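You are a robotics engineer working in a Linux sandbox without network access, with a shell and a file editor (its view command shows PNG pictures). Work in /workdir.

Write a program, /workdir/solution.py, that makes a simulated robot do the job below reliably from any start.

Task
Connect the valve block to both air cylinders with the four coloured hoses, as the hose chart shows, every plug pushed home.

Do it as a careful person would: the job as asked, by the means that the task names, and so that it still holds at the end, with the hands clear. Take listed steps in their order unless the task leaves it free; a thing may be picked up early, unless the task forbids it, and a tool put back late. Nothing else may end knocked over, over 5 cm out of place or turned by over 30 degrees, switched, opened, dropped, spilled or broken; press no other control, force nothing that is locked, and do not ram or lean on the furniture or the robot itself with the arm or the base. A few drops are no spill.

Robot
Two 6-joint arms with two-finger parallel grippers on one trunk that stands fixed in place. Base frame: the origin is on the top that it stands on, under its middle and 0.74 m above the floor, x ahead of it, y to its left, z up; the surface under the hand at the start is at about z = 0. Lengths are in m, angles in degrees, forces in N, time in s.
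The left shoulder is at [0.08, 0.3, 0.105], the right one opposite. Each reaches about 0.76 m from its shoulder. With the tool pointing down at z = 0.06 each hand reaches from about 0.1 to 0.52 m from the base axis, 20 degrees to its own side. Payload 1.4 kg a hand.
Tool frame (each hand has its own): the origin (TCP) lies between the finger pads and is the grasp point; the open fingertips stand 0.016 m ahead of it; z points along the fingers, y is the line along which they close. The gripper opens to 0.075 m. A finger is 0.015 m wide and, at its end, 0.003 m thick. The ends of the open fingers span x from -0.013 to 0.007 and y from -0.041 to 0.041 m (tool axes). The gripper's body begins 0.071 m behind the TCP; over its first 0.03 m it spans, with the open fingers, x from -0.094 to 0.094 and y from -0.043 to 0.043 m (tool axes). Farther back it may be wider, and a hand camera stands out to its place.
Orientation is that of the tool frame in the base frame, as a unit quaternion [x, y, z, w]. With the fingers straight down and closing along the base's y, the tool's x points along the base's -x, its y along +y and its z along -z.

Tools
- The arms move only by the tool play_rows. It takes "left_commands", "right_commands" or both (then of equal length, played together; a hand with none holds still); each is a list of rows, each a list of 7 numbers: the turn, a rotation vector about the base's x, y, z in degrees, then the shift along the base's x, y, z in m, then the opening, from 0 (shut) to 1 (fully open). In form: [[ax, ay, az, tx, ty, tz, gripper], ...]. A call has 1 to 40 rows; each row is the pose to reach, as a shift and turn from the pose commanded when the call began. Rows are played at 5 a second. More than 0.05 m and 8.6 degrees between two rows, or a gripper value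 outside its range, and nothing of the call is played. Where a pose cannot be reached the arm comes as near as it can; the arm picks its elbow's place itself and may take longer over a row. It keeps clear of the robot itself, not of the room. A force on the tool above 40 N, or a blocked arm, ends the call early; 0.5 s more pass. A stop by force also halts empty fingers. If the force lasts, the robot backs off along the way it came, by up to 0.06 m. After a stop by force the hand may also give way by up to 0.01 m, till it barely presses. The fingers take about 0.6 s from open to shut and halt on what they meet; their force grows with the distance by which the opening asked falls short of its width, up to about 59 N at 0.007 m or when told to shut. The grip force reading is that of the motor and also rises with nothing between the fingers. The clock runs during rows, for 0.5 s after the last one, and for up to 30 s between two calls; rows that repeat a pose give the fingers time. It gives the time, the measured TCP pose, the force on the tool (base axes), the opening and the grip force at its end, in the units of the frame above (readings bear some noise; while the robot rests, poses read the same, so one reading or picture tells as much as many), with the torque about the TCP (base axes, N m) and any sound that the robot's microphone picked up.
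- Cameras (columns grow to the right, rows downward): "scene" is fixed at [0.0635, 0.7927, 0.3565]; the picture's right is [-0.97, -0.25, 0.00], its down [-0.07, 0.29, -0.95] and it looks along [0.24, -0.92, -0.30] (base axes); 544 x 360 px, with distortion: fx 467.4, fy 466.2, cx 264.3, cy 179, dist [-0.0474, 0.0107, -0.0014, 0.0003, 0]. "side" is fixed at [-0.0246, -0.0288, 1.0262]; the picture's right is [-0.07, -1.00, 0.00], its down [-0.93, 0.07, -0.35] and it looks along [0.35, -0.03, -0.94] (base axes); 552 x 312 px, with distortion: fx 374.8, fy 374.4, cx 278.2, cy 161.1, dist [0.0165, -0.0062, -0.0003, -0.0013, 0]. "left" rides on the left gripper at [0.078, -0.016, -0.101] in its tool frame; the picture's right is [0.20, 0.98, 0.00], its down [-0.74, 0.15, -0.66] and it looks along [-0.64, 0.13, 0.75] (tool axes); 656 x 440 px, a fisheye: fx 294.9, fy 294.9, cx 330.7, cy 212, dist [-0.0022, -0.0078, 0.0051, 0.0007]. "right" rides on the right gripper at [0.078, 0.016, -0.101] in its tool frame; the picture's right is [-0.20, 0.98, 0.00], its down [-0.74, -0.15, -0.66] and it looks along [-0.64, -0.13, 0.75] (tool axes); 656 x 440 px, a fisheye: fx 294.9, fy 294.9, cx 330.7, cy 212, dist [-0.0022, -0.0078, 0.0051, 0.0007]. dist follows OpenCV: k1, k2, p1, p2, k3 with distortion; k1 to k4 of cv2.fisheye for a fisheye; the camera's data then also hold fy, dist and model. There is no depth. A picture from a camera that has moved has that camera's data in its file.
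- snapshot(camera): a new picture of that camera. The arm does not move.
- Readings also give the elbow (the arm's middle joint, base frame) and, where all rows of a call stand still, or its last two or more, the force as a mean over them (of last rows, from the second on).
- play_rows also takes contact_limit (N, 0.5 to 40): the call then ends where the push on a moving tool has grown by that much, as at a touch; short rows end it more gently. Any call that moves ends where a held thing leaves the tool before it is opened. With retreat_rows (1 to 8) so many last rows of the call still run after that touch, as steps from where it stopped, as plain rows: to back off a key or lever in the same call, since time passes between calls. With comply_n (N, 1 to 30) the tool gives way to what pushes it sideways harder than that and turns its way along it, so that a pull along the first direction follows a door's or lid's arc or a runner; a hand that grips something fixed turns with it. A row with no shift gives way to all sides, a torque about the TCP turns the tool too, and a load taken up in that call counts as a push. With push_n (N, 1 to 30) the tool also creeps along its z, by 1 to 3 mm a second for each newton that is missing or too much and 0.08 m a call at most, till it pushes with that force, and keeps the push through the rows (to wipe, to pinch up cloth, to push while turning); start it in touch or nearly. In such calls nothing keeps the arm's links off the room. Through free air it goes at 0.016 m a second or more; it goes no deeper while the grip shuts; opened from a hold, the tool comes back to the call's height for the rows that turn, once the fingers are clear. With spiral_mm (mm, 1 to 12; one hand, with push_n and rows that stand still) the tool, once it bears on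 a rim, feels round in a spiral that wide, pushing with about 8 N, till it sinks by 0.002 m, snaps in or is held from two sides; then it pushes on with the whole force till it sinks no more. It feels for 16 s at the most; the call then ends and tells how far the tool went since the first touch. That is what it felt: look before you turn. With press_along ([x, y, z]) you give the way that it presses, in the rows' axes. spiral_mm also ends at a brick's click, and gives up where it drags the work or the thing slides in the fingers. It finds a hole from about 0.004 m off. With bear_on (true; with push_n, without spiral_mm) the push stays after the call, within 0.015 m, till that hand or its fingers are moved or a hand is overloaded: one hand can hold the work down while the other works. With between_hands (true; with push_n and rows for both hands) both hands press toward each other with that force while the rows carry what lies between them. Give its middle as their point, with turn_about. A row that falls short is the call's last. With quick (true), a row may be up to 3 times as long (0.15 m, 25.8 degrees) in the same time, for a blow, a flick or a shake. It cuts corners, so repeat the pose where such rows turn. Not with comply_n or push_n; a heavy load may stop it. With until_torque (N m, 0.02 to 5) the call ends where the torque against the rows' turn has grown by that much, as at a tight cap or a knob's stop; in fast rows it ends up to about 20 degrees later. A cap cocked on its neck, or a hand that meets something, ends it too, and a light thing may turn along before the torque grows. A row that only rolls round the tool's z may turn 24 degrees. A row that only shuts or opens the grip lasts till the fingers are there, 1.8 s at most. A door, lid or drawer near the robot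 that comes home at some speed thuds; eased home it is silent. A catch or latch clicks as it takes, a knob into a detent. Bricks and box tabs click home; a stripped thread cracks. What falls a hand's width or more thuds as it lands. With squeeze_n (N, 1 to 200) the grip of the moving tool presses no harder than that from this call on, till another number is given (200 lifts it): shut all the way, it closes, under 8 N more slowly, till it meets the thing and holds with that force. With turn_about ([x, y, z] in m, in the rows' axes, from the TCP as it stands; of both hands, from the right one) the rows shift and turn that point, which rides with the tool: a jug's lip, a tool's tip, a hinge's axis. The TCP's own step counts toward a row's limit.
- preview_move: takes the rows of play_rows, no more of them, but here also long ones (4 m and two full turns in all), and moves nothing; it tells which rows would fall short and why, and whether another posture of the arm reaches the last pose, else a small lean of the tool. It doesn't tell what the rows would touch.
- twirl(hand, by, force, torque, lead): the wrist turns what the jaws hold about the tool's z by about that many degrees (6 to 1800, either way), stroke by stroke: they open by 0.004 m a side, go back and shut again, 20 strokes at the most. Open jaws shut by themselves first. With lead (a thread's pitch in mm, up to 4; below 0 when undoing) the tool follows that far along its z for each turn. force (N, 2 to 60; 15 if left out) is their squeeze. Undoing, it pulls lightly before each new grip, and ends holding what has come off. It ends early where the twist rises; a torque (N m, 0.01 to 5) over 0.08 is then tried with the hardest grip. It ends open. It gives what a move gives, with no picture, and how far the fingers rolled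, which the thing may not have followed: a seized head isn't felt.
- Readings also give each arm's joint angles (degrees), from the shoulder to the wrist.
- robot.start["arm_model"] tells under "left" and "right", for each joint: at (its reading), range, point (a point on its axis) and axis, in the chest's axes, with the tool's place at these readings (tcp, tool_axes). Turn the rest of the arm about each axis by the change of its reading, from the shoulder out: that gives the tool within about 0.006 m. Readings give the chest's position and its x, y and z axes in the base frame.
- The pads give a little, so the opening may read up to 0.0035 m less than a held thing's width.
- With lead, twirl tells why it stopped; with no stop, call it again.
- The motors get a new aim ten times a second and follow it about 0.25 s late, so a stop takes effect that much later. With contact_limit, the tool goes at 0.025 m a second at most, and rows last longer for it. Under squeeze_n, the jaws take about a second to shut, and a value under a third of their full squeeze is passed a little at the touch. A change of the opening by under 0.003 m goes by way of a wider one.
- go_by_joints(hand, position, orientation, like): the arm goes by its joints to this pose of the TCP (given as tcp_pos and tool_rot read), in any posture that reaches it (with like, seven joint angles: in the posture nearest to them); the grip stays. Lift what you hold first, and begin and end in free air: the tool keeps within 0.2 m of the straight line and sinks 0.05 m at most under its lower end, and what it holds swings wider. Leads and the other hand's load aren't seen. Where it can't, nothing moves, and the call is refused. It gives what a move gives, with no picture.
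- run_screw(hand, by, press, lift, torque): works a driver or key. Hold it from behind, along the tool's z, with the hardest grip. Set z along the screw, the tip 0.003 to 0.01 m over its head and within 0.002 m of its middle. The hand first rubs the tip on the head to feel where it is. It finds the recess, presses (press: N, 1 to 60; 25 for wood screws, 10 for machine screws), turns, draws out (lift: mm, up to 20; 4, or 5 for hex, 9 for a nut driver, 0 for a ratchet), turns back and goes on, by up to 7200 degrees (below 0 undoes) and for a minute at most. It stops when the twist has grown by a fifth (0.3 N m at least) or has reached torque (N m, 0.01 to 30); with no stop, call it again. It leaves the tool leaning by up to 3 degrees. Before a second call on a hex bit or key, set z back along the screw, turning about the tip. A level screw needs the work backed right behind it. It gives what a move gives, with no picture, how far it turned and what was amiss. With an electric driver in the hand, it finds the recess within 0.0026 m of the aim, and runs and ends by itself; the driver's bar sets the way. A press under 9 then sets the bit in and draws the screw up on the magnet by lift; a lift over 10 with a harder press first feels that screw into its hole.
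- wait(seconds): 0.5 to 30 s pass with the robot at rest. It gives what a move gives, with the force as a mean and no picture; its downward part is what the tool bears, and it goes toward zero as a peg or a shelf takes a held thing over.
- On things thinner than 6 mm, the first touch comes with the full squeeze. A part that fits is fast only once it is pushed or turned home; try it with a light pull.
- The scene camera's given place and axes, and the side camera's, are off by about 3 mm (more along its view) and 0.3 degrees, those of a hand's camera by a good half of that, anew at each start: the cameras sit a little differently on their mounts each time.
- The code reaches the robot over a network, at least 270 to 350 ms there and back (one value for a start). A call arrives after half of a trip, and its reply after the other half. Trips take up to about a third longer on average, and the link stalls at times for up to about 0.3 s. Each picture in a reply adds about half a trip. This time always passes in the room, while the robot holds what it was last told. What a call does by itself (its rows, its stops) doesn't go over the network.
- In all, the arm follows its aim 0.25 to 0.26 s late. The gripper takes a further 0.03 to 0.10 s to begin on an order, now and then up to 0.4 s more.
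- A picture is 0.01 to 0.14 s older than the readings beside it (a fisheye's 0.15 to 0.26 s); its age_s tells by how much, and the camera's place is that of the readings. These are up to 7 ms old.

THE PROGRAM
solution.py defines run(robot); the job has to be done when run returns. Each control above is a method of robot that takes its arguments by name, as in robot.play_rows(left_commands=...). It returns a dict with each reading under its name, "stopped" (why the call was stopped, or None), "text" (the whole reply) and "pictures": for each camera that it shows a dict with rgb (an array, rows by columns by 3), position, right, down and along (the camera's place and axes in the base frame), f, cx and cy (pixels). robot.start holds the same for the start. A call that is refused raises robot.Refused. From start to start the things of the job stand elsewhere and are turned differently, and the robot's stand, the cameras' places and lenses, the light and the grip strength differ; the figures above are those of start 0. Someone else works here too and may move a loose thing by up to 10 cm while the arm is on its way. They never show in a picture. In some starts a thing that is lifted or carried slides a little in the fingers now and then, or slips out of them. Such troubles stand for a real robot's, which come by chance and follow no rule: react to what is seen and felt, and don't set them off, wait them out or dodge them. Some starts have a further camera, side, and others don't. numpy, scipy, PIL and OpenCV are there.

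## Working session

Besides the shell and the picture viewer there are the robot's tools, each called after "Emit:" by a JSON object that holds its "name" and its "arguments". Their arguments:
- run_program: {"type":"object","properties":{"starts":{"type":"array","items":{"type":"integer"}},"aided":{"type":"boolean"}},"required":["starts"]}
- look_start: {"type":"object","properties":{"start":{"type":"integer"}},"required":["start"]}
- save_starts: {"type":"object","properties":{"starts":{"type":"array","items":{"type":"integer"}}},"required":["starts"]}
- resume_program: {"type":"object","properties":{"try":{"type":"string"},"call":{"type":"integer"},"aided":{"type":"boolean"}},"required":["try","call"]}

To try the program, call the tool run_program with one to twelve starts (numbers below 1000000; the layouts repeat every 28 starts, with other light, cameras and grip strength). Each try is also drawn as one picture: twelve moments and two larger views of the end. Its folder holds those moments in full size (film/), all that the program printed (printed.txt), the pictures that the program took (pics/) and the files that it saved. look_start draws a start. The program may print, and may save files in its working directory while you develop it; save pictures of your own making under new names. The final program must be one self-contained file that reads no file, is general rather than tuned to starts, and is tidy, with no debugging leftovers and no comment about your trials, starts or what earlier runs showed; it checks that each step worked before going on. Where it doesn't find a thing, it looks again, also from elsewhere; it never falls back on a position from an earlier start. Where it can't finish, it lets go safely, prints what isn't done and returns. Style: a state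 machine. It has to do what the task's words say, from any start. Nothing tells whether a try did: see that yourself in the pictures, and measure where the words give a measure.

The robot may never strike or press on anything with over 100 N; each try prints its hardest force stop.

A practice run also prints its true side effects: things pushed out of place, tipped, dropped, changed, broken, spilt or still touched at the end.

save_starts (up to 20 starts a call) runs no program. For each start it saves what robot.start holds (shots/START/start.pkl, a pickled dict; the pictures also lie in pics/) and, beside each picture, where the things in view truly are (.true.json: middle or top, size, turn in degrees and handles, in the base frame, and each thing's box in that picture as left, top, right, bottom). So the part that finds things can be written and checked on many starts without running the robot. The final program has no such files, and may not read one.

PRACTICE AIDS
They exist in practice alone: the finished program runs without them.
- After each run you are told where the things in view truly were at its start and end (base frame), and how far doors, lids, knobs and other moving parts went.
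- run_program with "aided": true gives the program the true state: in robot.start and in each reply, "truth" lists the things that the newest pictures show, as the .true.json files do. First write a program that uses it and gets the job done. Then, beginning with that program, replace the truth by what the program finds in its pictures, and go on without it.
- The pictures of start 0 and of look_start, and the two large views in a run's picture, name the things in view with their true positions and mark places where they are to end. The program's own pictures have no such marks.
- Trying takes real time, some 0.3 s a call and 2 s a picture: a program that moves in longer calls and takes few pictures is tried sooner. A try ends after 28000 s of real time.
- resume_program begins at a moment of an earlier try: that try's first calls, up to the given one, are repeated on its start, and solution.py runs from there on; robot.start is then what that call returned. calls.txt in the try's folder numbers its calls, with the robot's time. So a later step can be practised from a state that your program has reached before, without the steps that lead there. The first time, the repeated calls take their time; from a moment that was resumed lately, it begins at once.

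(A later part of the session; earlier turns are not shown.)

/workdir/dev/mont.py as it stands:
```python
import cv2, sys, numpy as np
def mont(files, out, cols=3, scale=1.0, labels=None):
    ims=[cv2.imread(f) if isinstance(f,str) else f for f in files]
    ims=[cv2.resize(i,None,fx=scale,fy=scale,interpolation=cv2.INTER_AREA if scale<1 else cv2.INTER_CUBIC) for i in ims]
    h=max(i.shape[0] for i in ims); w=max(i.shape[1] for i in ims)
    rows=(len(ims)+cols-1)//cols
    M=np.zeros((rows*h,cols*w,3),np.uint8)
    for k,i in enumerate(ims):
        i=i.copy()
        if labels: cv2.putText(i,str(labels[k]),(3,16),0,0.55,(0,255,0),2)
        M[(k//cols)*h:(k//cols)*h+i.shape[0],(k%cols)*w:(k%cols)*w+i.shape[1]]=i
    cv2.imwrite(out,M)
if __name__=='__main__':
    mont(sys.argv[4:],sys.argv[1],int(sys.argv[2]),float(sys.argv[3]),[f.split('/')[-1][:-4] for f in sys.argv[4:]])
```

View /workdir/dev/z.png

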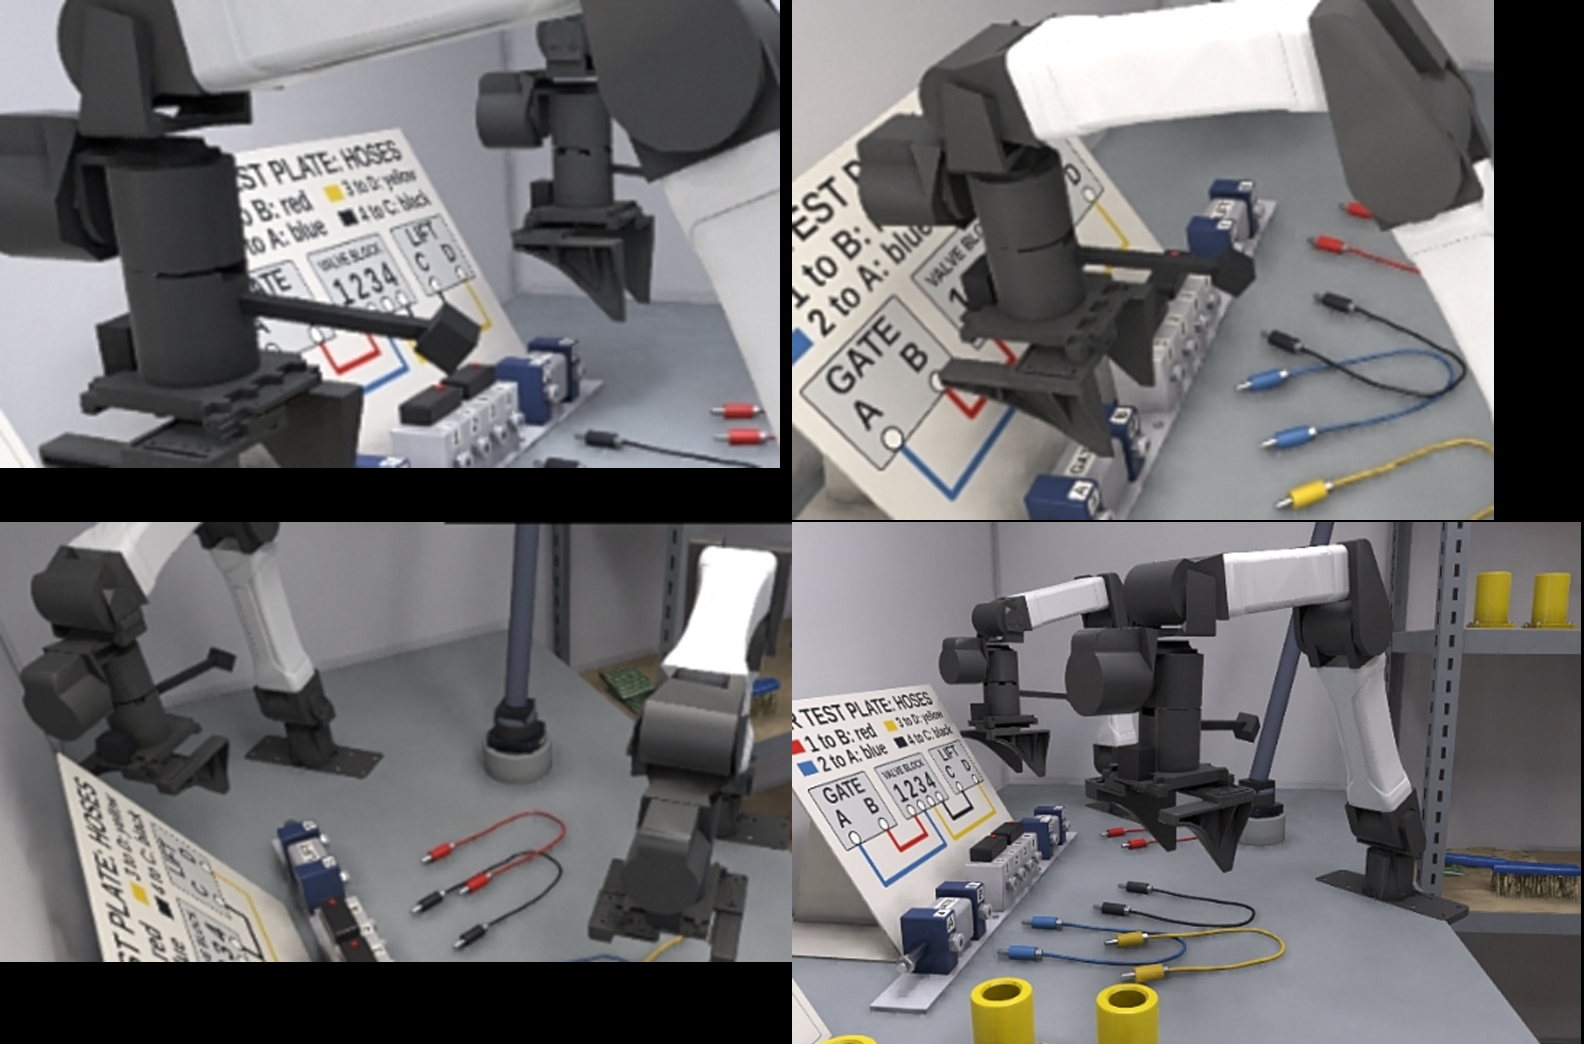

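```bash
cd /workdir; cat > dev/base.py <<'E'
import numpy as np, cv2, pickle, os, time
from scipy.spatial.transform import Rotation as Rot
DOWN = np.diag([-1.0, 1.0, -1.0])
def rz(d): return Rot.from_euler('z', d, degrees=True).as_matrix()
def ry(d): return Rot.from_euler('y', d, degrees=True).as_matrix()
def rx(d): return Rot.from_euler('x', d, degrees=True).as_matrix()
def tool(yaw, lean=0, side=0): return rz(yaw) @ rx(side) @ ry(-lean) @ DOWN
LOG=[]
class Arm:
    def __init__(s, robot, side):
        s.robot, s.side = robot, side
        s.take(robot.start); s.cp, s.cR = s.p.copy(), s.R.copy(); s.g = 1.0
    def take(s, r):
        s.r = r
        s.p = np.array(r[s.side+'_tcp_pos']); s.R = Rot.from_quat(r[s.side+'_tool_rot']).as_matrix()
    def go(s, p, R, g=None, step=0.03, hold=1, **kw):
        p=np.array(p,float)
        g0=s.g
        if g is not None: s.g = g
        rv = Rot.from_matrix(R @ s.cR.T).as_rotvec(degrees=True); d = p - s.cp
        n = int(max(1, np.ceil(np.linalg.norm(d)/step), np.ceil(np.linalg.norm(rv)/7)))
        rows = [[*(rv*k/n), *(d*k/n), s.g] for k in range(1, n+1)]
        rows += [rows[-1]]*hold
        r = s.robot.play_rows(**{s.side+'_commands': [[float(v) for v in w] for w in rows]}, **kw)
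        s.cp, s.cR = p, R; s.take(r)
        print(s.side, 'go', p.round(4), 'err', ((s.p-p)*1000).round(1), Rot.from_matrix(s.R@R.T).as_rotvec(degrees=True).round(1), 'F', r[s.side+'_ft_force'], 'w', r[s.side+'_gripper_width'], r['stopped'], 't', r['t'], list(r.get('pictures',{})))
        return r
    def snap(s, cam=None):
        r = s.robot.snapshot(camera=cam or s.side)
        LOG.append((cam or s.side, r, s.r))
        return r['pictures'][cam or s.side]
E
cat > dev/e1.py <<'E'
def run(robot):
    print(os.getcwd(), os.listdir('.'), os.path.exists('/workdir/dev'))
    L, R = Arm(robot,'left'), Arm(robot,'right')
    r=R.go([0.30,-0.30,0.2],tool(0,10))
    print(r['text']); print(r.keys())
    L.go([0.30,0.30,0.2],tool(0,10))
    r=robot.snapshot(camera='side'); print(r['text']); print(r.keys())
    for p,yaw,lean in [([0.33,-0.1,0.2],0,0),([0.33,-0.1,0.12],0,20),([0.38,-0.1,0.08],0,20),([0.40,-0.2,0.06],0,20),([0.42,-0.08,0.05],0,20),([0.40,0.06,0.06],0,20),([0.36,0.0,0.08],20,25),([0.36,-0.2,0.08],-20,25),([0.3,-0.3,0.2],0,0)]:
        R.go(p,tool(yaw,lean),g=0.0); R.snap()
    pickle.dump(LOG,open('log.pkl','wb'))
E
cat dev/base.py dev/e1.py > solution.py
```

```text
(no output)
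```

Emit:
{"name": "run_program", "arguments": {"starts": [0], "aided": true}}

```text
start 0: the program ran to its end; ended at 28 s after 21 calls; force stops 0; side effects: none; picture: runs/003_start0/film.png
truly, at the start (base frame, m): yellow air hose middle [0.218, 0.183, 0.003]; yellow hose plug middle [0.329, 0.164, 0.008], turned -121.0 degrees; yellow hose plug middle [0.288, 0.095, 0.008], turned -121.0 degrees; blue air hose middle [0.285, -0.012, 0.003]; blue hose plug middle [0.398, -0.003, 0.008], turned -106.0 degrees; blue hose plug middle [0.376, -0.08, 0.008], turned -106.0 degrees; black air hose middle [0.304, -0.148, 0.003]; black hose plug middle [0.414, -0.12, 0.008], turned -97.0 degrees; black hose plug middle [0.405, -0.199, 0.008], turned -97.0 degrees; red air hose middle [0.191, -0.303, 0.003]; red hose plug middle [0.281, -0.235, 0.008], turned -74.0 degrees; red hose plug middle [0.303, -0.312, 0.008], turned -74.0 degrees; small yellow cylinder middle [0.36, 0.285, 0.035], turned -83.0 degrees; small yellow cylinder middle [0.435, 0.375, 0.035], turned -88.0 degrees; small yellow cylinder middle [0.34, 0.375, 0.035], turned -93.0 degrees; small yellow cylinder middle [0.265, 0.285, 0.035], turned -96.0 degrees
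truly, at the end (base frame, m): yellow air hose middle [0.218, 0.183, 0.003]; yellow hose plug middle [0.329, 0.164, 0.008], turned -121.0 degrees; yellow hose plug middle [0.288, 0.095, 0.008], turned -121.0 degrees; blue air hose middle [0.285, -0.012, 0.003]; blue hose plug middle [0.398, -0.003, 0.008], turned -106.0 degrees; blue hose plug middle [0.376, -0.08, 0.008], turned -106.0 degrees; black air hose middle [0.304, -0.148, 0.003]; black hose plug middle [0.414, -0.12, 0.008], turned -97.0 degrees; black hose plug middle [0.405, -0.199, 0.008], turned -97.0 degrees; red air hose middle [0.191, -0.303, 0.003]; red hose plug middle [0.281, -0.235, 0.008], turned -74.0 degrees; red hose plug middle [0.303, -0.312, 0.008], turned -74.0 degrees; small yellow cylinder middle [0.265, 0.285, 0.035], turned -96.0 degrees; small yellow cylinder middle [0.36, 0.285, 0.035], turned -83.0 degrees; small yellow cylinder middle [0.34, 0.375, 0.035], turned -93.0 degrees; small yellow cylinder middle [0.245, 0.375, 0.035], turned -86.0 degrees
 -0.3  0.2] err [ 4.2  1.8 -1.4] [ 0.4 -0.6  0.2] F [1.3, 1.6, 1.1] w 0.0746 None t 2.0 []
t: 2.0
left_tcp_pos: [0.3965, 0.2946, 0.1146]
left_tool_rot: [-0.003, 1.0, -0.006, -0.008]
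left_ft_force: [-0.4, -0.3, 1.2]
left_moment: [-0.01, 0.0, 0.01]
left_gripper_width: 0.0748
left_finger_force: 0.0
left_joint angles: [0.5, 25.2, 0.0, 76.2, 79.5, 89.2, 0.7]
left_elbow: [0.192, 0.2993, 0.3453]
right_tcp_pos: [0.3042, -0.2982, 0.1986]
right_tool_rot: [-0.001, 0.996, 0.004, 0.092]
right_ft_force: [1.3, 1.6, 1.1]
right_moment: [0.04, -0.03, -0.01]
right_gripper_width: 0.0746
right_finger_force: 0.1
right_joint angles: [0.1, -3.7, 0.0, 90.4, 82.9, 89.5, 0.0]
right_elbow: [0.063, -0.2999, 0.3682]
right joints allow a turn about the tool's z of: [120.0, -120.0]
chest position: [0.0001, -0.0, 0.1052]
chest axes: [[1.0, 0.0, 0.0], [0.0, 1.0, 0.0], [0.0, 0.0, 1.0]]
dict_keys(['stopped', 'text', 't', 'left_tcp_pos', 'left_tool_rot', 'left_ft_force', 'left_moment', 'left_gripper_width', 'left_finger_force', 'left_joint angles', 'left_elbow', 'right_tcp_pos', 'right_tool_rot', 'right_ft_force', 'right_moment', 'right_gripper_width', 'right_finger_force', 'right_joint angles', 'right_elbow', "right joints allow a turn about the tool's z of", 'chest position', 'chest axes', 'truth', 'pictures'])
left go [0.3 0.3 0.2] err [ 4.9 -4.  -1. ] [-0.7 -0.3  0.2] F [2.1, 0.5, 0.9] w 0.0748 None t 4.1 []
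taken
dict_keys(['stopped', 'text', 'taken', 'truth', 'pictures'])
right go [ 0.33 -0.1   0.2 ] err [ -16.7 -114.5   -2.4] [ 0.8 -6.   0.2] F [-2.8, -1.6, -3.1] w 0.0 None t 6.4 []
right go [ 0.33 -0.1   0.12] err [ -15.8 -113.7   -0.7] [ 0.4 -5.1  0.2] F [2.0, 0.4, 1.6] w 0.0 None t 8.7 []
right go [ 0.38 -0.1   0.08] err [-1.890e+01 -1.139e+02 -1.000e-01] [-0.2 -5.8 -0.3] F [-1.2, -0.2, 0.4] w 0.0 None t 11.0 []
right go [ 0.4  -0.2   0.06] err [ -17.5 -112.2    2.5] [-0.3 -6.1 -0.3] F [0.0, 0.3, 1.7] w 0.0 None t 13.5 []
right go [ 0.42 -0.08  0.05] err [ -21.9 -116.7   -1.8] [ 0.5 -5.2  0.3] F [-2.7, -2.9, -0.3] w 0.0 None t 16.1 []
right go [0.4  0.06 0.06] err [-1.810e+01 -1.148e+02  1.000e-01] [ 0.9 -5.8  0.2] F [-2.4, -1.9, -0.2] w 0.0 None t 18.9 []
right go [0.36 0.   0.08] err [ -16.7 -113.    -3.4] [ 1.6 -5.3 -0. ] F [2.6, 2.0, 1.2] w 0.0 None t 21.1 []
right go [ 0.36 -0.2   0.08] err [ -12.3 -113.5   -0.4] [-1.9 -5.8  0.3] F [2.6, 0.6, 1.0] w 0.0 None t 24.2 []
right go [ 0.3 -0.3  0.2] err [ -16.4 -111.3   -3.4] [-0.3 -5.7  0.3] F [-1.8, 2.8, -2.8] w 0.0 None t 27.1 []
```

```bash
cd /workdir; ls -R runs/003_start0 | head -60; cat runs/003_start0/calls.txt | cut -c1-300 | head -12; head -5 runs/003_start0/printed.txt; python3 -c "
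import pickle
L=pickle.load(open('runs/003_start0/log.pkl','rb'))
print(L[0][2]['text'])
print(L[0][1]['truth'])
print(L[0][1]['pictures'].keys(),L[0][2]['pictures'].keys())
"
```

```text
runs/003_start0:
calls.txt
film
film.png
log.pkl
pics
printed.txt
solution.py

runs/003_start0/film:
00_0s.png
01_0s.png
02_7s.png
03_7s.png
04_14s.png
05_14s.png
06_19s.png
07_19s.png
08_24s.png
09_24s.png
10_28s.png
11_28s.png

runs/003_start0/pics:
000_left.json
000_left.png
000_right.json
000_right.png
000_scene.json
000_scene.png
000_side.json
000_side.png
003_side.json
003_side.png
006_right.json
006_right.png
008_right.json
008_right.png
010_right.json
010_right.png
013_right.json
013_right.png
015_right.json
015_right.png
018_right.json
018_right.png
020_right.json
020_right.png
023_right.json
023_right.png
025_right.json
025_right.png
1 2.0 s play_rows
2 4.1 s play_rows
3 4.5 s snapshot
4 6.4 s play_rows
5 6.8 s snapshot
6 8.7 s play_rows
7 9.1 s snapshot
8 11.0 s play_rows
9 11.4 s snapshot
10 13.5 s play_rows
11 13.8 s snapshot
12 16.1 s play_rows
/workdir/runs/003_start0 ['.link', 'solution.py', 'printed.txt', 'pics'] True
right go [ 0.3 -0.3  0.2] err [ 4.2  1.8 -1.4] [ 0.4 -0.6  0.2] F [1.3, 1.6, 1.1] w 0.0746 None t 2.0 []
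t: 2.0
left_tcp_pos: [0.3965, 0.2946, 0.1146]
left_tool_rot: [-0.003, 1.0, -0.006, -0.008]
t: 6.4
left_tcp_pos: [0.3049, 0.296, 0.1989]
left_tool_rot: [-0.002, 0.996, -0.006, 0.09]
left_ft_force: [2.4, 0.3, 0.7]
left_moment: [-0.04, -0.06, 0.02]
left_gripper_width: 0.0748
left_finger_force: 0.0
left_joint angles: [0.4, -3.5, 0.0, 90.0, 83.1, 89.4, 0.7]
left_elbow: [0.0634, 0.2995, 0.3698]
right_tcp_pos: [0.3133, -0.2145, 0.1976]
right_tool_rot: [-0.002, 0.999, 0.007, 0.052]
right_ft_force: [-2.8, -1.6, -3.1]
right_moment: [0.08, -0.09, 0.02]
right_gripper_width: 0.0
right_finger_force: 42.7
right_joint angles: [16.6, 4.9, 0.0, 82.0, 87.1, 90.9, 16.3]
right_elbow: [0.0998, -0.2883, 0.3689]
right hand out of reach, approached as far as the arm can: row 4 (row 4: joint 4 at its end (1 is at the shoulder); short by 0.028 m and 2.0 degrees)
right joints allow a turn about the tool's z of: [100.0, -140.0]
chest position: [0.0001, -0.0, 0.1052]
chest axes: [[1.0, 0.0, 0.0], [0.0, 1.0, 0.0], [0.0, 0.0, 1.0]]
[{'name': 'yellow air hose', 'centre': [0.218, 0.183, 0.003], 'corners': [[0.156, 0.184, 0.002], [0.266, 0.108, 0.007], [0.308, 0.177, 0.007], [0.185, 0.233, 0.002]], 'top_z': 0.007}, {'name': 'yellow hose plug', 'centre': [0.329, 0.164, 0.008], 'size': [0.015, 0.015, 0.042], 'yaw': -121.0, 'tilt': 90, 'foot_top_z': [0.0, 0.015]}, {'name': 'yellow hose plug', 'centre': [0.288, 0.095, 0.008], 'size': [0.015, 0.015, 0.042], 'yaw': -121.0, 'tilt': 90, 'foot_top_z': [0.0, 0.015]}, {'name': 'blue air hose', 'centre': [0.285, -0.012, 0.003], 'corners': [[0.222, -0.019, 0.002], [0.352, -0.073, 0.007], [0.374, 0.004, 0.007], [0.241, 0.027, 0.002]], 'top_z': 0.007}, {'name': 'blue hose plug', 'centre': [0.398, -0.003, 0.008], 'size': [0.015, 0.015, 0.042], 'yaw': -106.0, 'tilt': 90,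 'foot_top_z': [0.0, 0.015]}, {'name': 'blue hose plug', 'centre': [0.376, -0.08, 0.008], 'size': [0.015, 0.015, 0.042], 'yaw': -106.0, 'tilt': 90, 'foot_top_z': [0.0, 0.015]}, {'name': 'black air hose', 'centre': [0.304, -0.148, 0.003], 'corners': [[0.245, -0.169, 0.002], [0.38, -0.196, 0.007], [0.389, -0.117, 0.007], [0.25, -0.118, 0.002]], 'top_z': 0.007}, {'name': 'black hose plug', 'centre': [0.414, -0.12, 0.008], 'size': [0.015, 0.015, 0.042], 'yaw': -97.0, 'tilt': 90, 'foot_top_z': [0.0, 0.015]}, {'name': 'black hose plug', 'centre': [0.405, -0.199, 0.008], 'size': [0.015, 0.015, 0.042], 'yaw': -97.0, 'tilt': 90, 'foot_top_z': [0.0, 0.015]}, {'name': 'red air hose', 'centre': [0.191, -0.303, 0.003], 'corners': [[0.136, -0.284, 0.002], [0.149, -0.346, 0.002], [0.279, -0.319, 0.007], [0.257, -0.242, 0.007]], 'top_z': 0.007}, {'name': 'red hose plug', 'centre': [0.281, -0.235, 0.008], 'size': [0.015, 0.015, 0.042], 'yaw': -74.0, 'tilt': 90, 'foot_top_z': [0.0, 0.015]}, {'name': 'red hose plug', 'centre': [0.303, -0.312, 0.008], 'size': [0.015, 0.015, 0.042], 'yaw': -74.0, 'tilt': 90, 'foot_top_z': [0.0, 0.015]}, {'name': 'small yellow cylinder', 'centre': [0.265, 0.285, 0.035], 'size': [0.056, 0.056, 0.07], 'yaw': -96.0, 'tilt': 0, 'foot_top_z': [0.0, 0.07]}, {'name': 'small yellow cylinder', 'centre': [0.36, 0.285, 0.035], 'size': [0.056, 0.056, 0.07], 'yaw': -83.0, 'tilt': 0, 'foot_top_z': [0.0, 0.07]}, {'name': 'small yellow cylinder', 'centre': [0.34, 0.375, 0.035], 'size': [0.056, 0.056, 0.07], 'yaw': -93.0, 'tilt': 0, 'foot_top_z': [0.0, 0.07]}, {'name': 'small yellow cylinder', 'centre': [0.245, 0.375, 0.035], 'size': [0.056, 0.056, 0.07], 'yaw': -86.0, 'tilt': 0, 'foot_top_z': [0.0, 0.07]}]
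dict_keys(['right']) dict_keys([])
```

```bash
cd /workdir/runs/003_start0/pics; python3 /workdir/dev/mont.py /workdir/dev/z.png 2 1.2 008_right.png 015_right.png 018_right.png 020_right.png
```

```text
(no output)
```

View /workdir/dev/z.png

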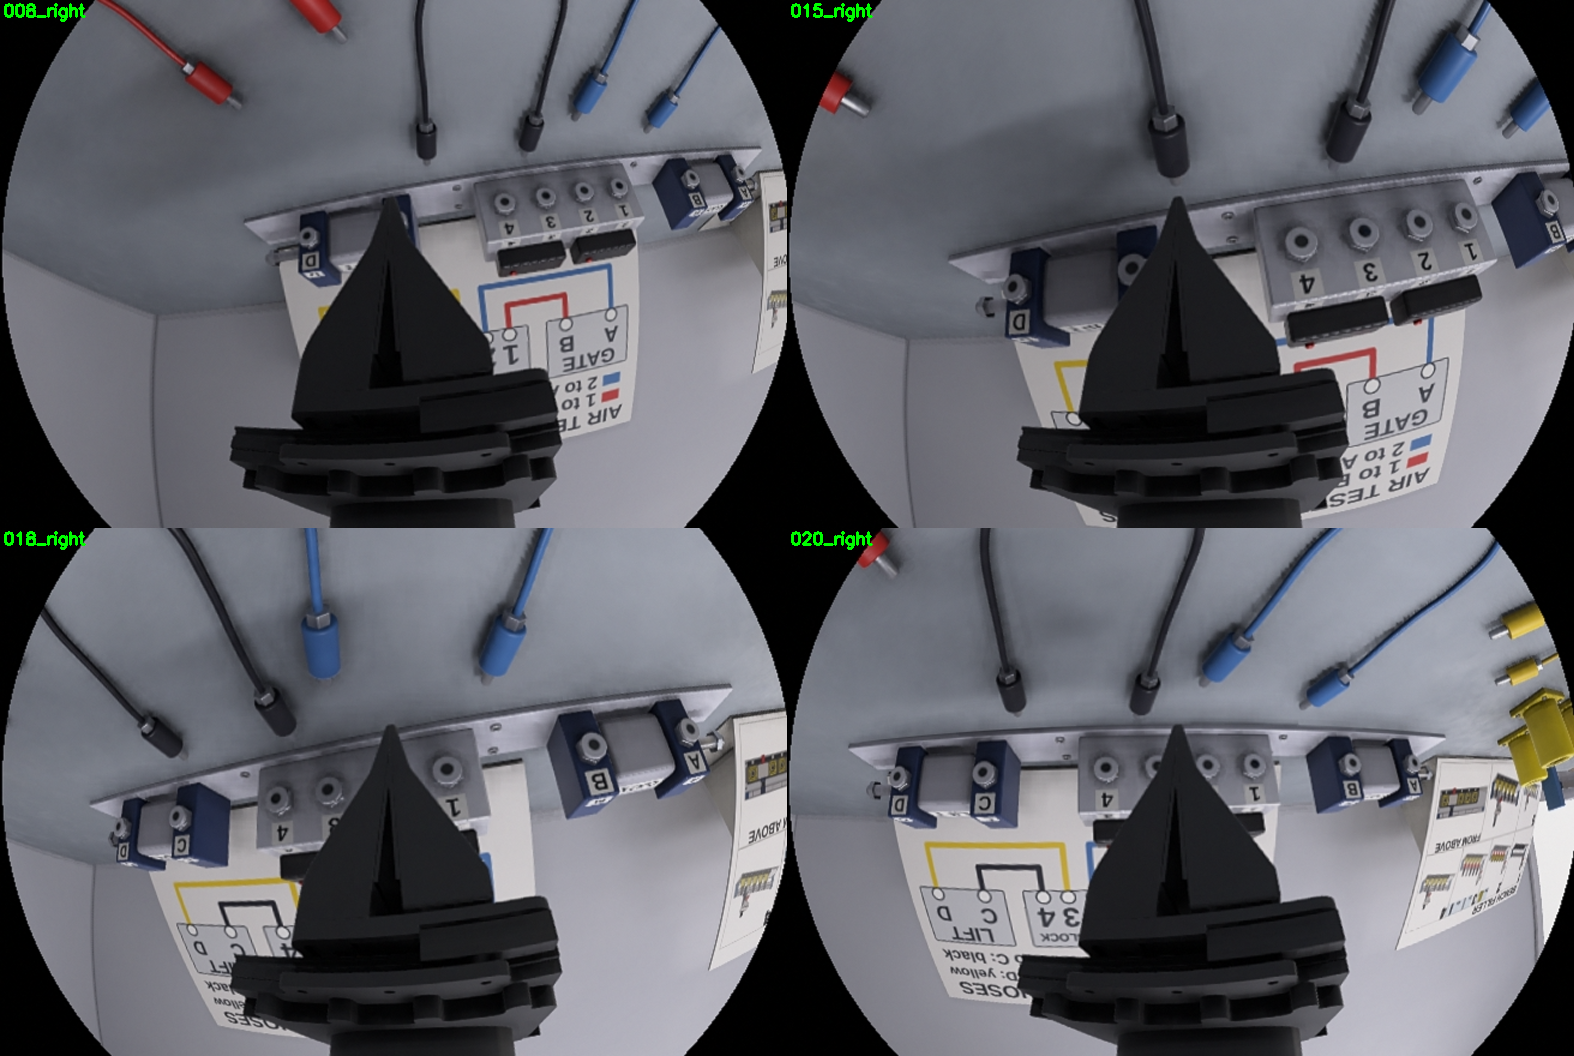

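```bash
cd /workdir/dev; cat > kin.py <<'E'
import numpy as np
from scipy.spatial.transform import Rotation as Rot
def rot(v):
    import cv2
    return cv2.Rodrigues(np.asarray(v,float))[0]
def log(R):
    return Rot.from_matrix(R).as_rotvec()
class Chain:
    def __init__(s, start, side):
        m = start['arm_model'][side]
        s.idx = [i for i,a in enumerate(m['axis']) if np.linalg.norm(a)>0.5]
        C = np.array(start['chest axes']).T; c = np.array(start['chest position'])
        s.axis = np.array([C@m['axis'][i] for i in s.idx]); s.axis/=np.linalg.norm(s.axis,axis=1)[:,None]
        s.point = np.array([C@m['point'][i]+c for i in s.idx])
        s.q0 = np.radians([m['at'][i] for i in s.idx])
        s.range = np.radians([m['range'][i] for i in s.idx])
        s.p0 = C@m['tcp']+c
        U,_,V = np.linalg.svd(C@np.array(m['tool_axes']).T); s.R0=U@V
    def fk(s,q):
        R=np.eye(3); t=np.zeros(3); A=[];P=[]
        for a,p,d in zip(s.axis,s.point,q-s.q0):
            A.append(R@a); P.append(R@p+t)
            Q=rot(a*d); t=R@(p-Q@p)+t; R=R@Q
        p=R@s.p0+t; A=np.array(A); P=np.array(P)
        return p,R@s.R0,np.vstack([np.cross(A,p-P).T,A.T])
    def ik(s,p,R,q):
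        q=q.copy()
        for _ in range(40):
            p1,R1,J=s.fk(q); e=np.r_[p-p1,log(R@R1.T)]
            if np.abs(e).max()<1e-5: return q
            d=np.linalg.solve(J.T@J+1e-6*np.eye(6),J.T@e)
            q+=d*min(1,0.4/np.abs(d).max())
        return None
    def margin(s,q):
        return np.degrees(min((q-s.range[:,0]).min(),(s.range[:,1]-q).min()))
E
python3 -c "
import pickle
from kin import *
from base import tool
st=pickle.load(open('../shots/0/start.pkl','rb'))
c=Chain(st,'right')
L=pickle.load(open('../runs/003_start0/log.pkl','rb'))
for cam,s,r in L:
    q=np.radians(r['right_joint angles'])[c.idx]
    p,R,J=c.fk(q)
    pic=s['pictures']['right']
    Rc=np.array([pic['right'],pic['down'],pic['along']]).T
    Rt=Rot.from_quat(r['right_tool_rot']).as_matrix()
    print(((p-r['right_tcp_pos'])*1000).round(1),np.degrees(log(R@Rt.T)).round(2), (Rt.T@(pic['position']-r['right_tcp_pos'])*1000).round(1), np.degrees(log(Rt.T@Rc)).round(2))
for lean in (0,10,20,30):
  print('lean',lean)
  for z in (0.01,0.06,0.12,0.2):
    o=[]
    for r in (0.1,0.15,0.2,0.25,0.3,0.35,0.4,0.45,0.5,0.55,0.6,0.65,0.7):
        q=c.ik(np.array([0.06+r,-0.3,z]),tool(0,lean),c.q0)
        o.append('  - ' if q is None else '%4.0f'%c.margin(q))
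    print(z,' '.join(o))
"

```

```text
[-0.1  0.1  0.3] [ 0.04 -0.05  0.03] [  77.7   16.1 -100.9] [-29.51 -36.34  96.77]
[ 0.  -0.   0.4] [-0.01 -0.02  0.05] [  77.5   16.2 -101.1] [-29.4  -36.25  96.76]
[-0.1 -0.2  0.1] [-0.   -0.03 -0.11] [  77.8   16.3 -101.1] [-29.46 -36.36  96.76]
[ 0.  -0.2  0.1] [0.08 0.11 0.02] [  77.6   15.9 -101. ] [-29.44 -36.13  96.78]
[0.4 0.1 0.8] [ 0.04 -0.07 -0.06] [  77.6   16.3 -100.8] [-29.42 -36.29  96.8 ]
[-0.1  0.1  0.2] [-0.01 -0.03  0.12] [  77.7   16.  -101.1] [-29.55 -36.22  96.77]
[0.4 0.1 0.6] [-0.02  0.03 -0.02] [  77.2   16.4 -101.1] [-29.36 -36.18  96.78]
[ 0.1 -0.  -0. ] [-0.    0.02 -0.04] [  77.6   16.4 -101. ] [-29.44 -36.32  96.82]
[ 0.2 -0.   0.1] [-0.05 -0.11 -0.05] [  77.6   16.6 -100.9] [-29.52 -36.47  96.83]
lean 0
0.01   25   33   40   39   36   31   23   11   -    -    -    -    - 
0.06   20   25   27   27   25   20   13   -4   -    -    -    -    - 
0.12    6   11   13   14   12    7   -2   -    -    -    -    -    - 
0.2  -10   -7   -5   -5   -8  -16   -    -    -    -    -    -    - 
lean 10
0.01   20   26   35   46   47   44   39   31   17   -    -    -    - 
0.06   22   30   35   37   36   33   29   21   -    -    -    -    - 
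0.12   10   16   21   23   23   20   15    4   -    -    -    -    - 
0.2   -6   -0    3    4    4   -0  -11   -    -    -    -    -    - 
lean 20
0.01   15   20   27   36   47   58   54   49   40   24   -    -    - 
0.06   23   30   37   45   47   47   44   38   30   -    -    -    - 
0.12   13   21   28   32   34   33   30   25   12   -    -    -    - 
0.2   -1    6   11   14   15   14   10   -3   -    -    -    -    - 
lean 30
0.01   11   13   19   27   36   47   60   66   60   51   16   -    - 
0.06   22   25   29   36   44   55   59   55   49   40   -    -    - 
0.12   15   26   35   41   45   46   45   42   36   22   -    -    - 
0.2    4   12   19   24   27   28   26   22    8   -    -    -    - 
```

```bash
cd /workdir; cat > dev/arm.py <<'E'
import numpy as np, cv2, pickle
from kin import *
from base import tool, rx, ry, rz
LOG=[]
class Arm:
    def __init__(s, robot, side):
        s.robot, s.side = robot, side
        s.c=Chain(robot.start,side)
        s.take(robot.start); s.cp, s.cR = s.p.copy(), s.R.copy(); s.g = min(1,robot.start[side+'_gripper_width']/0.075); s.cq=s.q.copy()
    def take(s, r):
        s.r = r
        s.q=np.radians(r[s.side+'_joint angles'])[s.c.idx]
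        s.p = np.array(r[s.side+'_tcp_pos']); s.R = Rot.from_quat(r[s.side+'_tool_rot']).as_matrix()
    def go(s, p, R, g=None, step=0.03, hold=1, quiet=False, **kw):
        p=np.array(p,float)
        q=s.c.ik(p,R,s.cq)
        if q is None or s.c.margin(q)<3:
            print('unreachable',p); return None
        if g is not None: s.g = g
        rv = Rot.from_matrix(R @ s.cR.T).as_rotvec(degrees=True); d = p - s.cp
        n = int(max(1, np.ceil(np.linalg.norm(d)/step), np.ceil(np.linalg.norm(rv)/6)))
        rows=[]
        for k in range(1,n+1):
            pp,RR,_=s.c.fk(s.cq+(q-s.cq)*k/n)
            rows.append([*np.degrees(log(RR@s.cR.T)),*(pp-s.cp),s.g])
        rows += [rows[-1]]*hold
        r = s.robot.play_rows(**{s.side+'_commands': [[float(v) for v in w] for w in rows]}, **kw)
        dq=q-s.cq
        s.cp, s.cR, s.cq = p, R, q; s.take(r)
        LOG.append(('move',s.side,q,dq,r))
        extra=[l for l in r['text'].split('\n') if not any(l.startswith(k) for k in ('t:','left_','right_','chest','left joints','right joints'))]
        if not quiet: print(s.side, 'go', p.round(4), 'err', ((s.p-p)*1000).round(1), 'dq',np.degrees(dq).round(0),'qe',np.degrees(s.q-q).round(1), 'F', r[s.side+'_ft_force'], 'w', r[s.side+'_gripper_width'], r['stopped'], 't', r['t'], extra)
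        return r
    def snap(s, cam=None):
        r = s.robot.snapshot(camera=cam or s.side)
        LOG.append(('snap',cam or s.side, r, s.r))
        return r['pictures'][cam or s.side]
E
cat > solution.py <<'E'
import sys; sys.path.insert(0,'/workdir/dev')
from arm import *
np.set_printoptions(suppress=True,linewidth=200)
def run(robot):
    L, R = Arm(robot,'left'), Arm(robot,'right')
    R.go([0.28,-0.30,0.17],tool(0,20)); R.snap()
    L.go([0.28,0.33,0.17],tool(0,20)); L.snap()
    for p,yaw,lean,g in [([0.25,-0.15,0.17],10,15,1),([0.25,-0.05,0.12],-10,15,1),([0.33,-0.1,0.10],0,10,1),([0.38,-0.2,0.06],0,15,1),([0.42,-0.20,0.035],-10,20,1),([0.43,-0.14,0.035],-10,20,1),([0.42,-0.06,0.035],-10,20,1),([0.42,-0.04,0.035],-10,35,1),([0.42,-0.1,0.09],-10,10,1),([0.40,-0.12,0.04],35,25,1),([0.38,-0.0,0.04],-45,25,1),([0.36,-0.28,0.06],40,25,1),([0.28,-0.33,0.17],0,20,1)]:
        if R.go(p,tool(yaw,lean),g=g): R.snap()
    for p,yaw,lean,g in [([0.25,0.15,0.17],-10,15,1),([0.25,0.05,0.12],-20,15,1),([0.33,0.1,0.10],0,10,1),([0.40,0.12,0.06],0,15,1),([0.43,0.10,0.035],-10,20,1),([0.43,0.04,0.035],-10,25,1),([0.42,-0.03,0.035],-10,30,1),([0.44,0.08,0.09],-10,15,1),([0.40,0.02,0.04],25,25,1),([0.40,0.14,0.05],-45,25,1),([0.28,0.15,0.17],0,20,1)]:
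        if L.go(p,tool(yaw,lean),g=g): L.snap()
    pickle.dump(LOG,open('log.pkl','wb'))
E
```

```text
(no output)
```

Emit:
{"name": "run_program", "arguments": {"starts": [0], "aided": true}}

```text
start 0: the program ran to its end; ended at 74 s after 52 calls; force stops 0; side effects: none; picture: runs/004_start0/film.png
truly, at the start (base frame, m): yellow air hose middle [0.218, 0.183, 0.003]; yellow hose plug middle [0.329, 0.164, 0.008], turned -121.0 degrees; yellow hose plug middle [0.288, 0.095, 0.008], turned -121.0 degrees; blue air hose middle [0.285, -0.012, 0.003]; blue hose plug middle [0.398, -0.003, 0.008], turned -106.0 degrees; blue hose plug middle [0.376, -0.08, 0.008], turned -106.0 degrees; black air hose middle [0.304, -0.148, 0.003]; black hose plug middle [0.414, -0.12, 0.008], turned -97.0 degrees; black hose plug middle [0.405, -0.199, 0.008], turned -97.0 degrees; red air hose middle [0.191, -0.303, 0.003]; red hose plug middle [0.281, -0.235, 0.008], turned -74.0 degrees; red hose plug middle [0.303, -0.312, 0.008], turned -74.0 degrees; small yellow cylinder middle [0.36, 0.285, 0.035], turned -83.0 degrees; small yellow cylinder middle [0.435, 0.375, 0.035], turned -88.0 degrees; small yellow cylinder middle [0.34, 0.375, 0.035], turned -93.0 degrees; small yellow cylinder middle [0.265, 0.285, 0.035], turned -96.0 degrees
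truly, at the end (base frame, m): yellow air hose middle [0.218, 0.183, 0.003]; yellow hose plug middle [0.329, 0.164, 0.008], turned -121.0 degrees; yellow hose plug middle [0.288, 0.095, 0.008], turned -121.0 degrees; blue air hose middle [0.285, -0.012, 0.003]; blue hose plug middle [0.398, -0.003, 0.008], turned -106.0 degrees; blue hose plug middle [0.376, -0.08, 0.008], turned -106.0 degrees; black air hose middle [0.304, -0.148, 0.003]; black hose plug middle [0.414, -0.12, 0.008], turned -97.0 degrees; black hose plug middle [0.405, -0.199, 0.008], turned -97.0 degrees; red air hose middle [0.191, -0.303, 0.003]; red hose plug middle [0.281, -0.235, 0.008], turned -74.0 degrees; red hose plug middle [0.303, -0.312, 0.008], turned -74.0 degrees; small yellow cylinder middle [0.265, 0.285, 0.035], turned -96.0 degrees; small yellow cylinder middle [0.36, 0.285, 0.035], turned -83.0 degrees; small yellow cylinder middle [0.245, 0.375, 0.035], turned -86.0 degrees; small yellow cylinder middle [0.34, 0.375, 0.035], turned -93.0 degrees
5. -21.  -9.] qe [ 0.4 -0.7  0.6 -0.6  0.7  0.6] F [-6.1, -3.4, -2.1] w 0.0746 None t 26.9 []
right go [ 0.4  -0.12  0.04] err [ 0.4 -0.1 -3.1] dq [ -1. -18.  39. -38.  -9. -44.] qe [ 0.2  1.1 -0.9  0.8  0.5  0.1] F [3.2, 2.1, -0.5] w 0.0746 None t 30.2 []
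right go [ 0.38 -0.    0.04] err [0.2 0.1 3.2] dq [ 20.  25. -39.  40.  28.  99.] qe [-0.2 -0.8  0.4 -0.4 -0.7 -0.3] F [-3.1, -4.7, -1.9] w 0.0746 None t 34.7 []
right go [ 0.36 -0.28  0.06] err [ 0.  -0.7 -2.4] dq [ -47.  -42.   53.  -31.  -41. -130.] qe [ 0.2  0.9 -0.6  0.6  0.6  0.1] F [0.7, 1.1, -0.4] w 0.0746 None t 39.5 []
right go [ 0.28 -0.33  0.17] err [ 1.9  2.  -5.7] dq [ -8. -16. -12.  29.  13.  29.] qe [ 0.1  0.7  0.8 -0.9 -0.9 -0.6] F [0.3, -0.4, -1.4] w 0.0746 None t 42.9 []
left go [0.25 0.15 0.17] err [-4.3 -2.5 -1.6] dq [47.  9. -8.  5. 10. 35.] qe [ 0.7 -0.7  0.9 -0.5 -0.5  0.2] F [-1.3, 1.0, -3.0] w 0.0748 None t 46.0 []
left go [0.25 0.05 0.12] err [-5.6  4.3  1. ] dq [ 14.  15.  -3. -11.   1.   4.] qe [ 0.1 -0.8  0.6  1.  -0.4 -0.2] F [-1.9, 3.1, -1.6] w 0.0748 None t 48.4 []
left go [0.33 0.1  0.1 ] err [-1.4  1.8  1.3] dq [-18.   9.  -6.   2.  -2.   3.] qe [ 0.2 -0.9  0.8 -0.3  0.7 -0.3] F [-2.1, 1.8, -1.3] w 0.0748 None t 50.8 []
left go [0.4  0.12 0.06] err [-6.   1.1  1.8] dq [ -7.   8.  -1. -12.   1.  -8.] qe [ 0.2 -0.8  0.7  0.7 -0.3  0.4] F [-4.5, 1.1, -0.3] w 0.0748 None t 53.1 []
left go [0.43  0.1   0.035] err [-4.2  3.7  3. ] dq [  1.   5.  -0. -10.  -1.  -9.] qe [-0.1 -0.9  0.6  0.8  0.2  0.5] F [-3.2, 2.4, 0.0] w 0.0748 None t 55.2 []
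left go [0.43  0.04  0.035] err [-3.2  2.6  2.6] dq [ 8.  3. -4. -3.  5.  7.] qe [-0.2 -0.6  0.1  0.9 -0.6 -0.5] F [1.1, -1.3, 0.9] w 0.0748 None t 57.5 []
left go [ 0.42  -0.03   0.035] err [-3.   1.7  2.7] dq [ 9.  5. -8. -0.  6.  7.] qe [-0.1 -0.8  0.6  0.3 -0.6 -0.4] F [-4.3, 5.3, -1.1] w 0.0748 None t 59.8 []
left go [0.44 0.08 0.09] err [  0.5   0.8 -10.7] dq [-15.  -1. -13.  25. -12. -12.] qe [ 0.   1.   0.7 -0.8  0.5  0.5] F [2.3, -2.3, -1.2] w 0.0748 None t 62.5 []
left go [0.4  0.02 0.04] err [-2.  -0.5 -0.5] dq [13. -0. 12. -8. 18. 47.] qe [-0.1  0.2 -0.4  0.7 -0.8 -0.3] F [2.6, -0.8, 1.0] w 0.0748 None t 65.6 []
left go [0.4  0.14 0.05] err [-0.3  0.7 -3.4] dq [-20. -21.  29. -21. -32. -86.] qe [ 0.2  0.9 -0.6  0.8  0.7  0.5] F [0.6, -1.1, -0.9] w 0.0748 None t 69.7 []
left go [0.28 0.15 0.17] err [-0.9 -1.2 -5. ] dq [ 13. -20.  -8.  35.  21.  54.] qe [-0.1  0.3  0.7 -0.6 -0.8 -0.6] F [-0.5, 1.1, -3.8] w 0.0748 None t 73.0 []
```

```bash
cd /workdir/runs/004_start0/pics; ls *.png | tr '\n' ' '; python3 /workdir/dev/mont.py /workdir/dev/z.png 4 0.7 $(ls *.png | grep -v ^000 | head -24)
```

```text
000_left.png 000_right.png 000_scene.png 000_side.png 002_right.png 004_left.png 007_right.png 009_right.png 012_right.png 014_right.png 017_right.png 019_right.png 021_right.png 024_right.png 026_right.png 029_right.png 031_right.png 034_right.png 036_right.png 039_left.png 041_left.png 043_left.png 046_left.png 048_left.png 050_left.png 053_left.png 055_left.png 058_left.png 060_left.png 063_left.png 
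```

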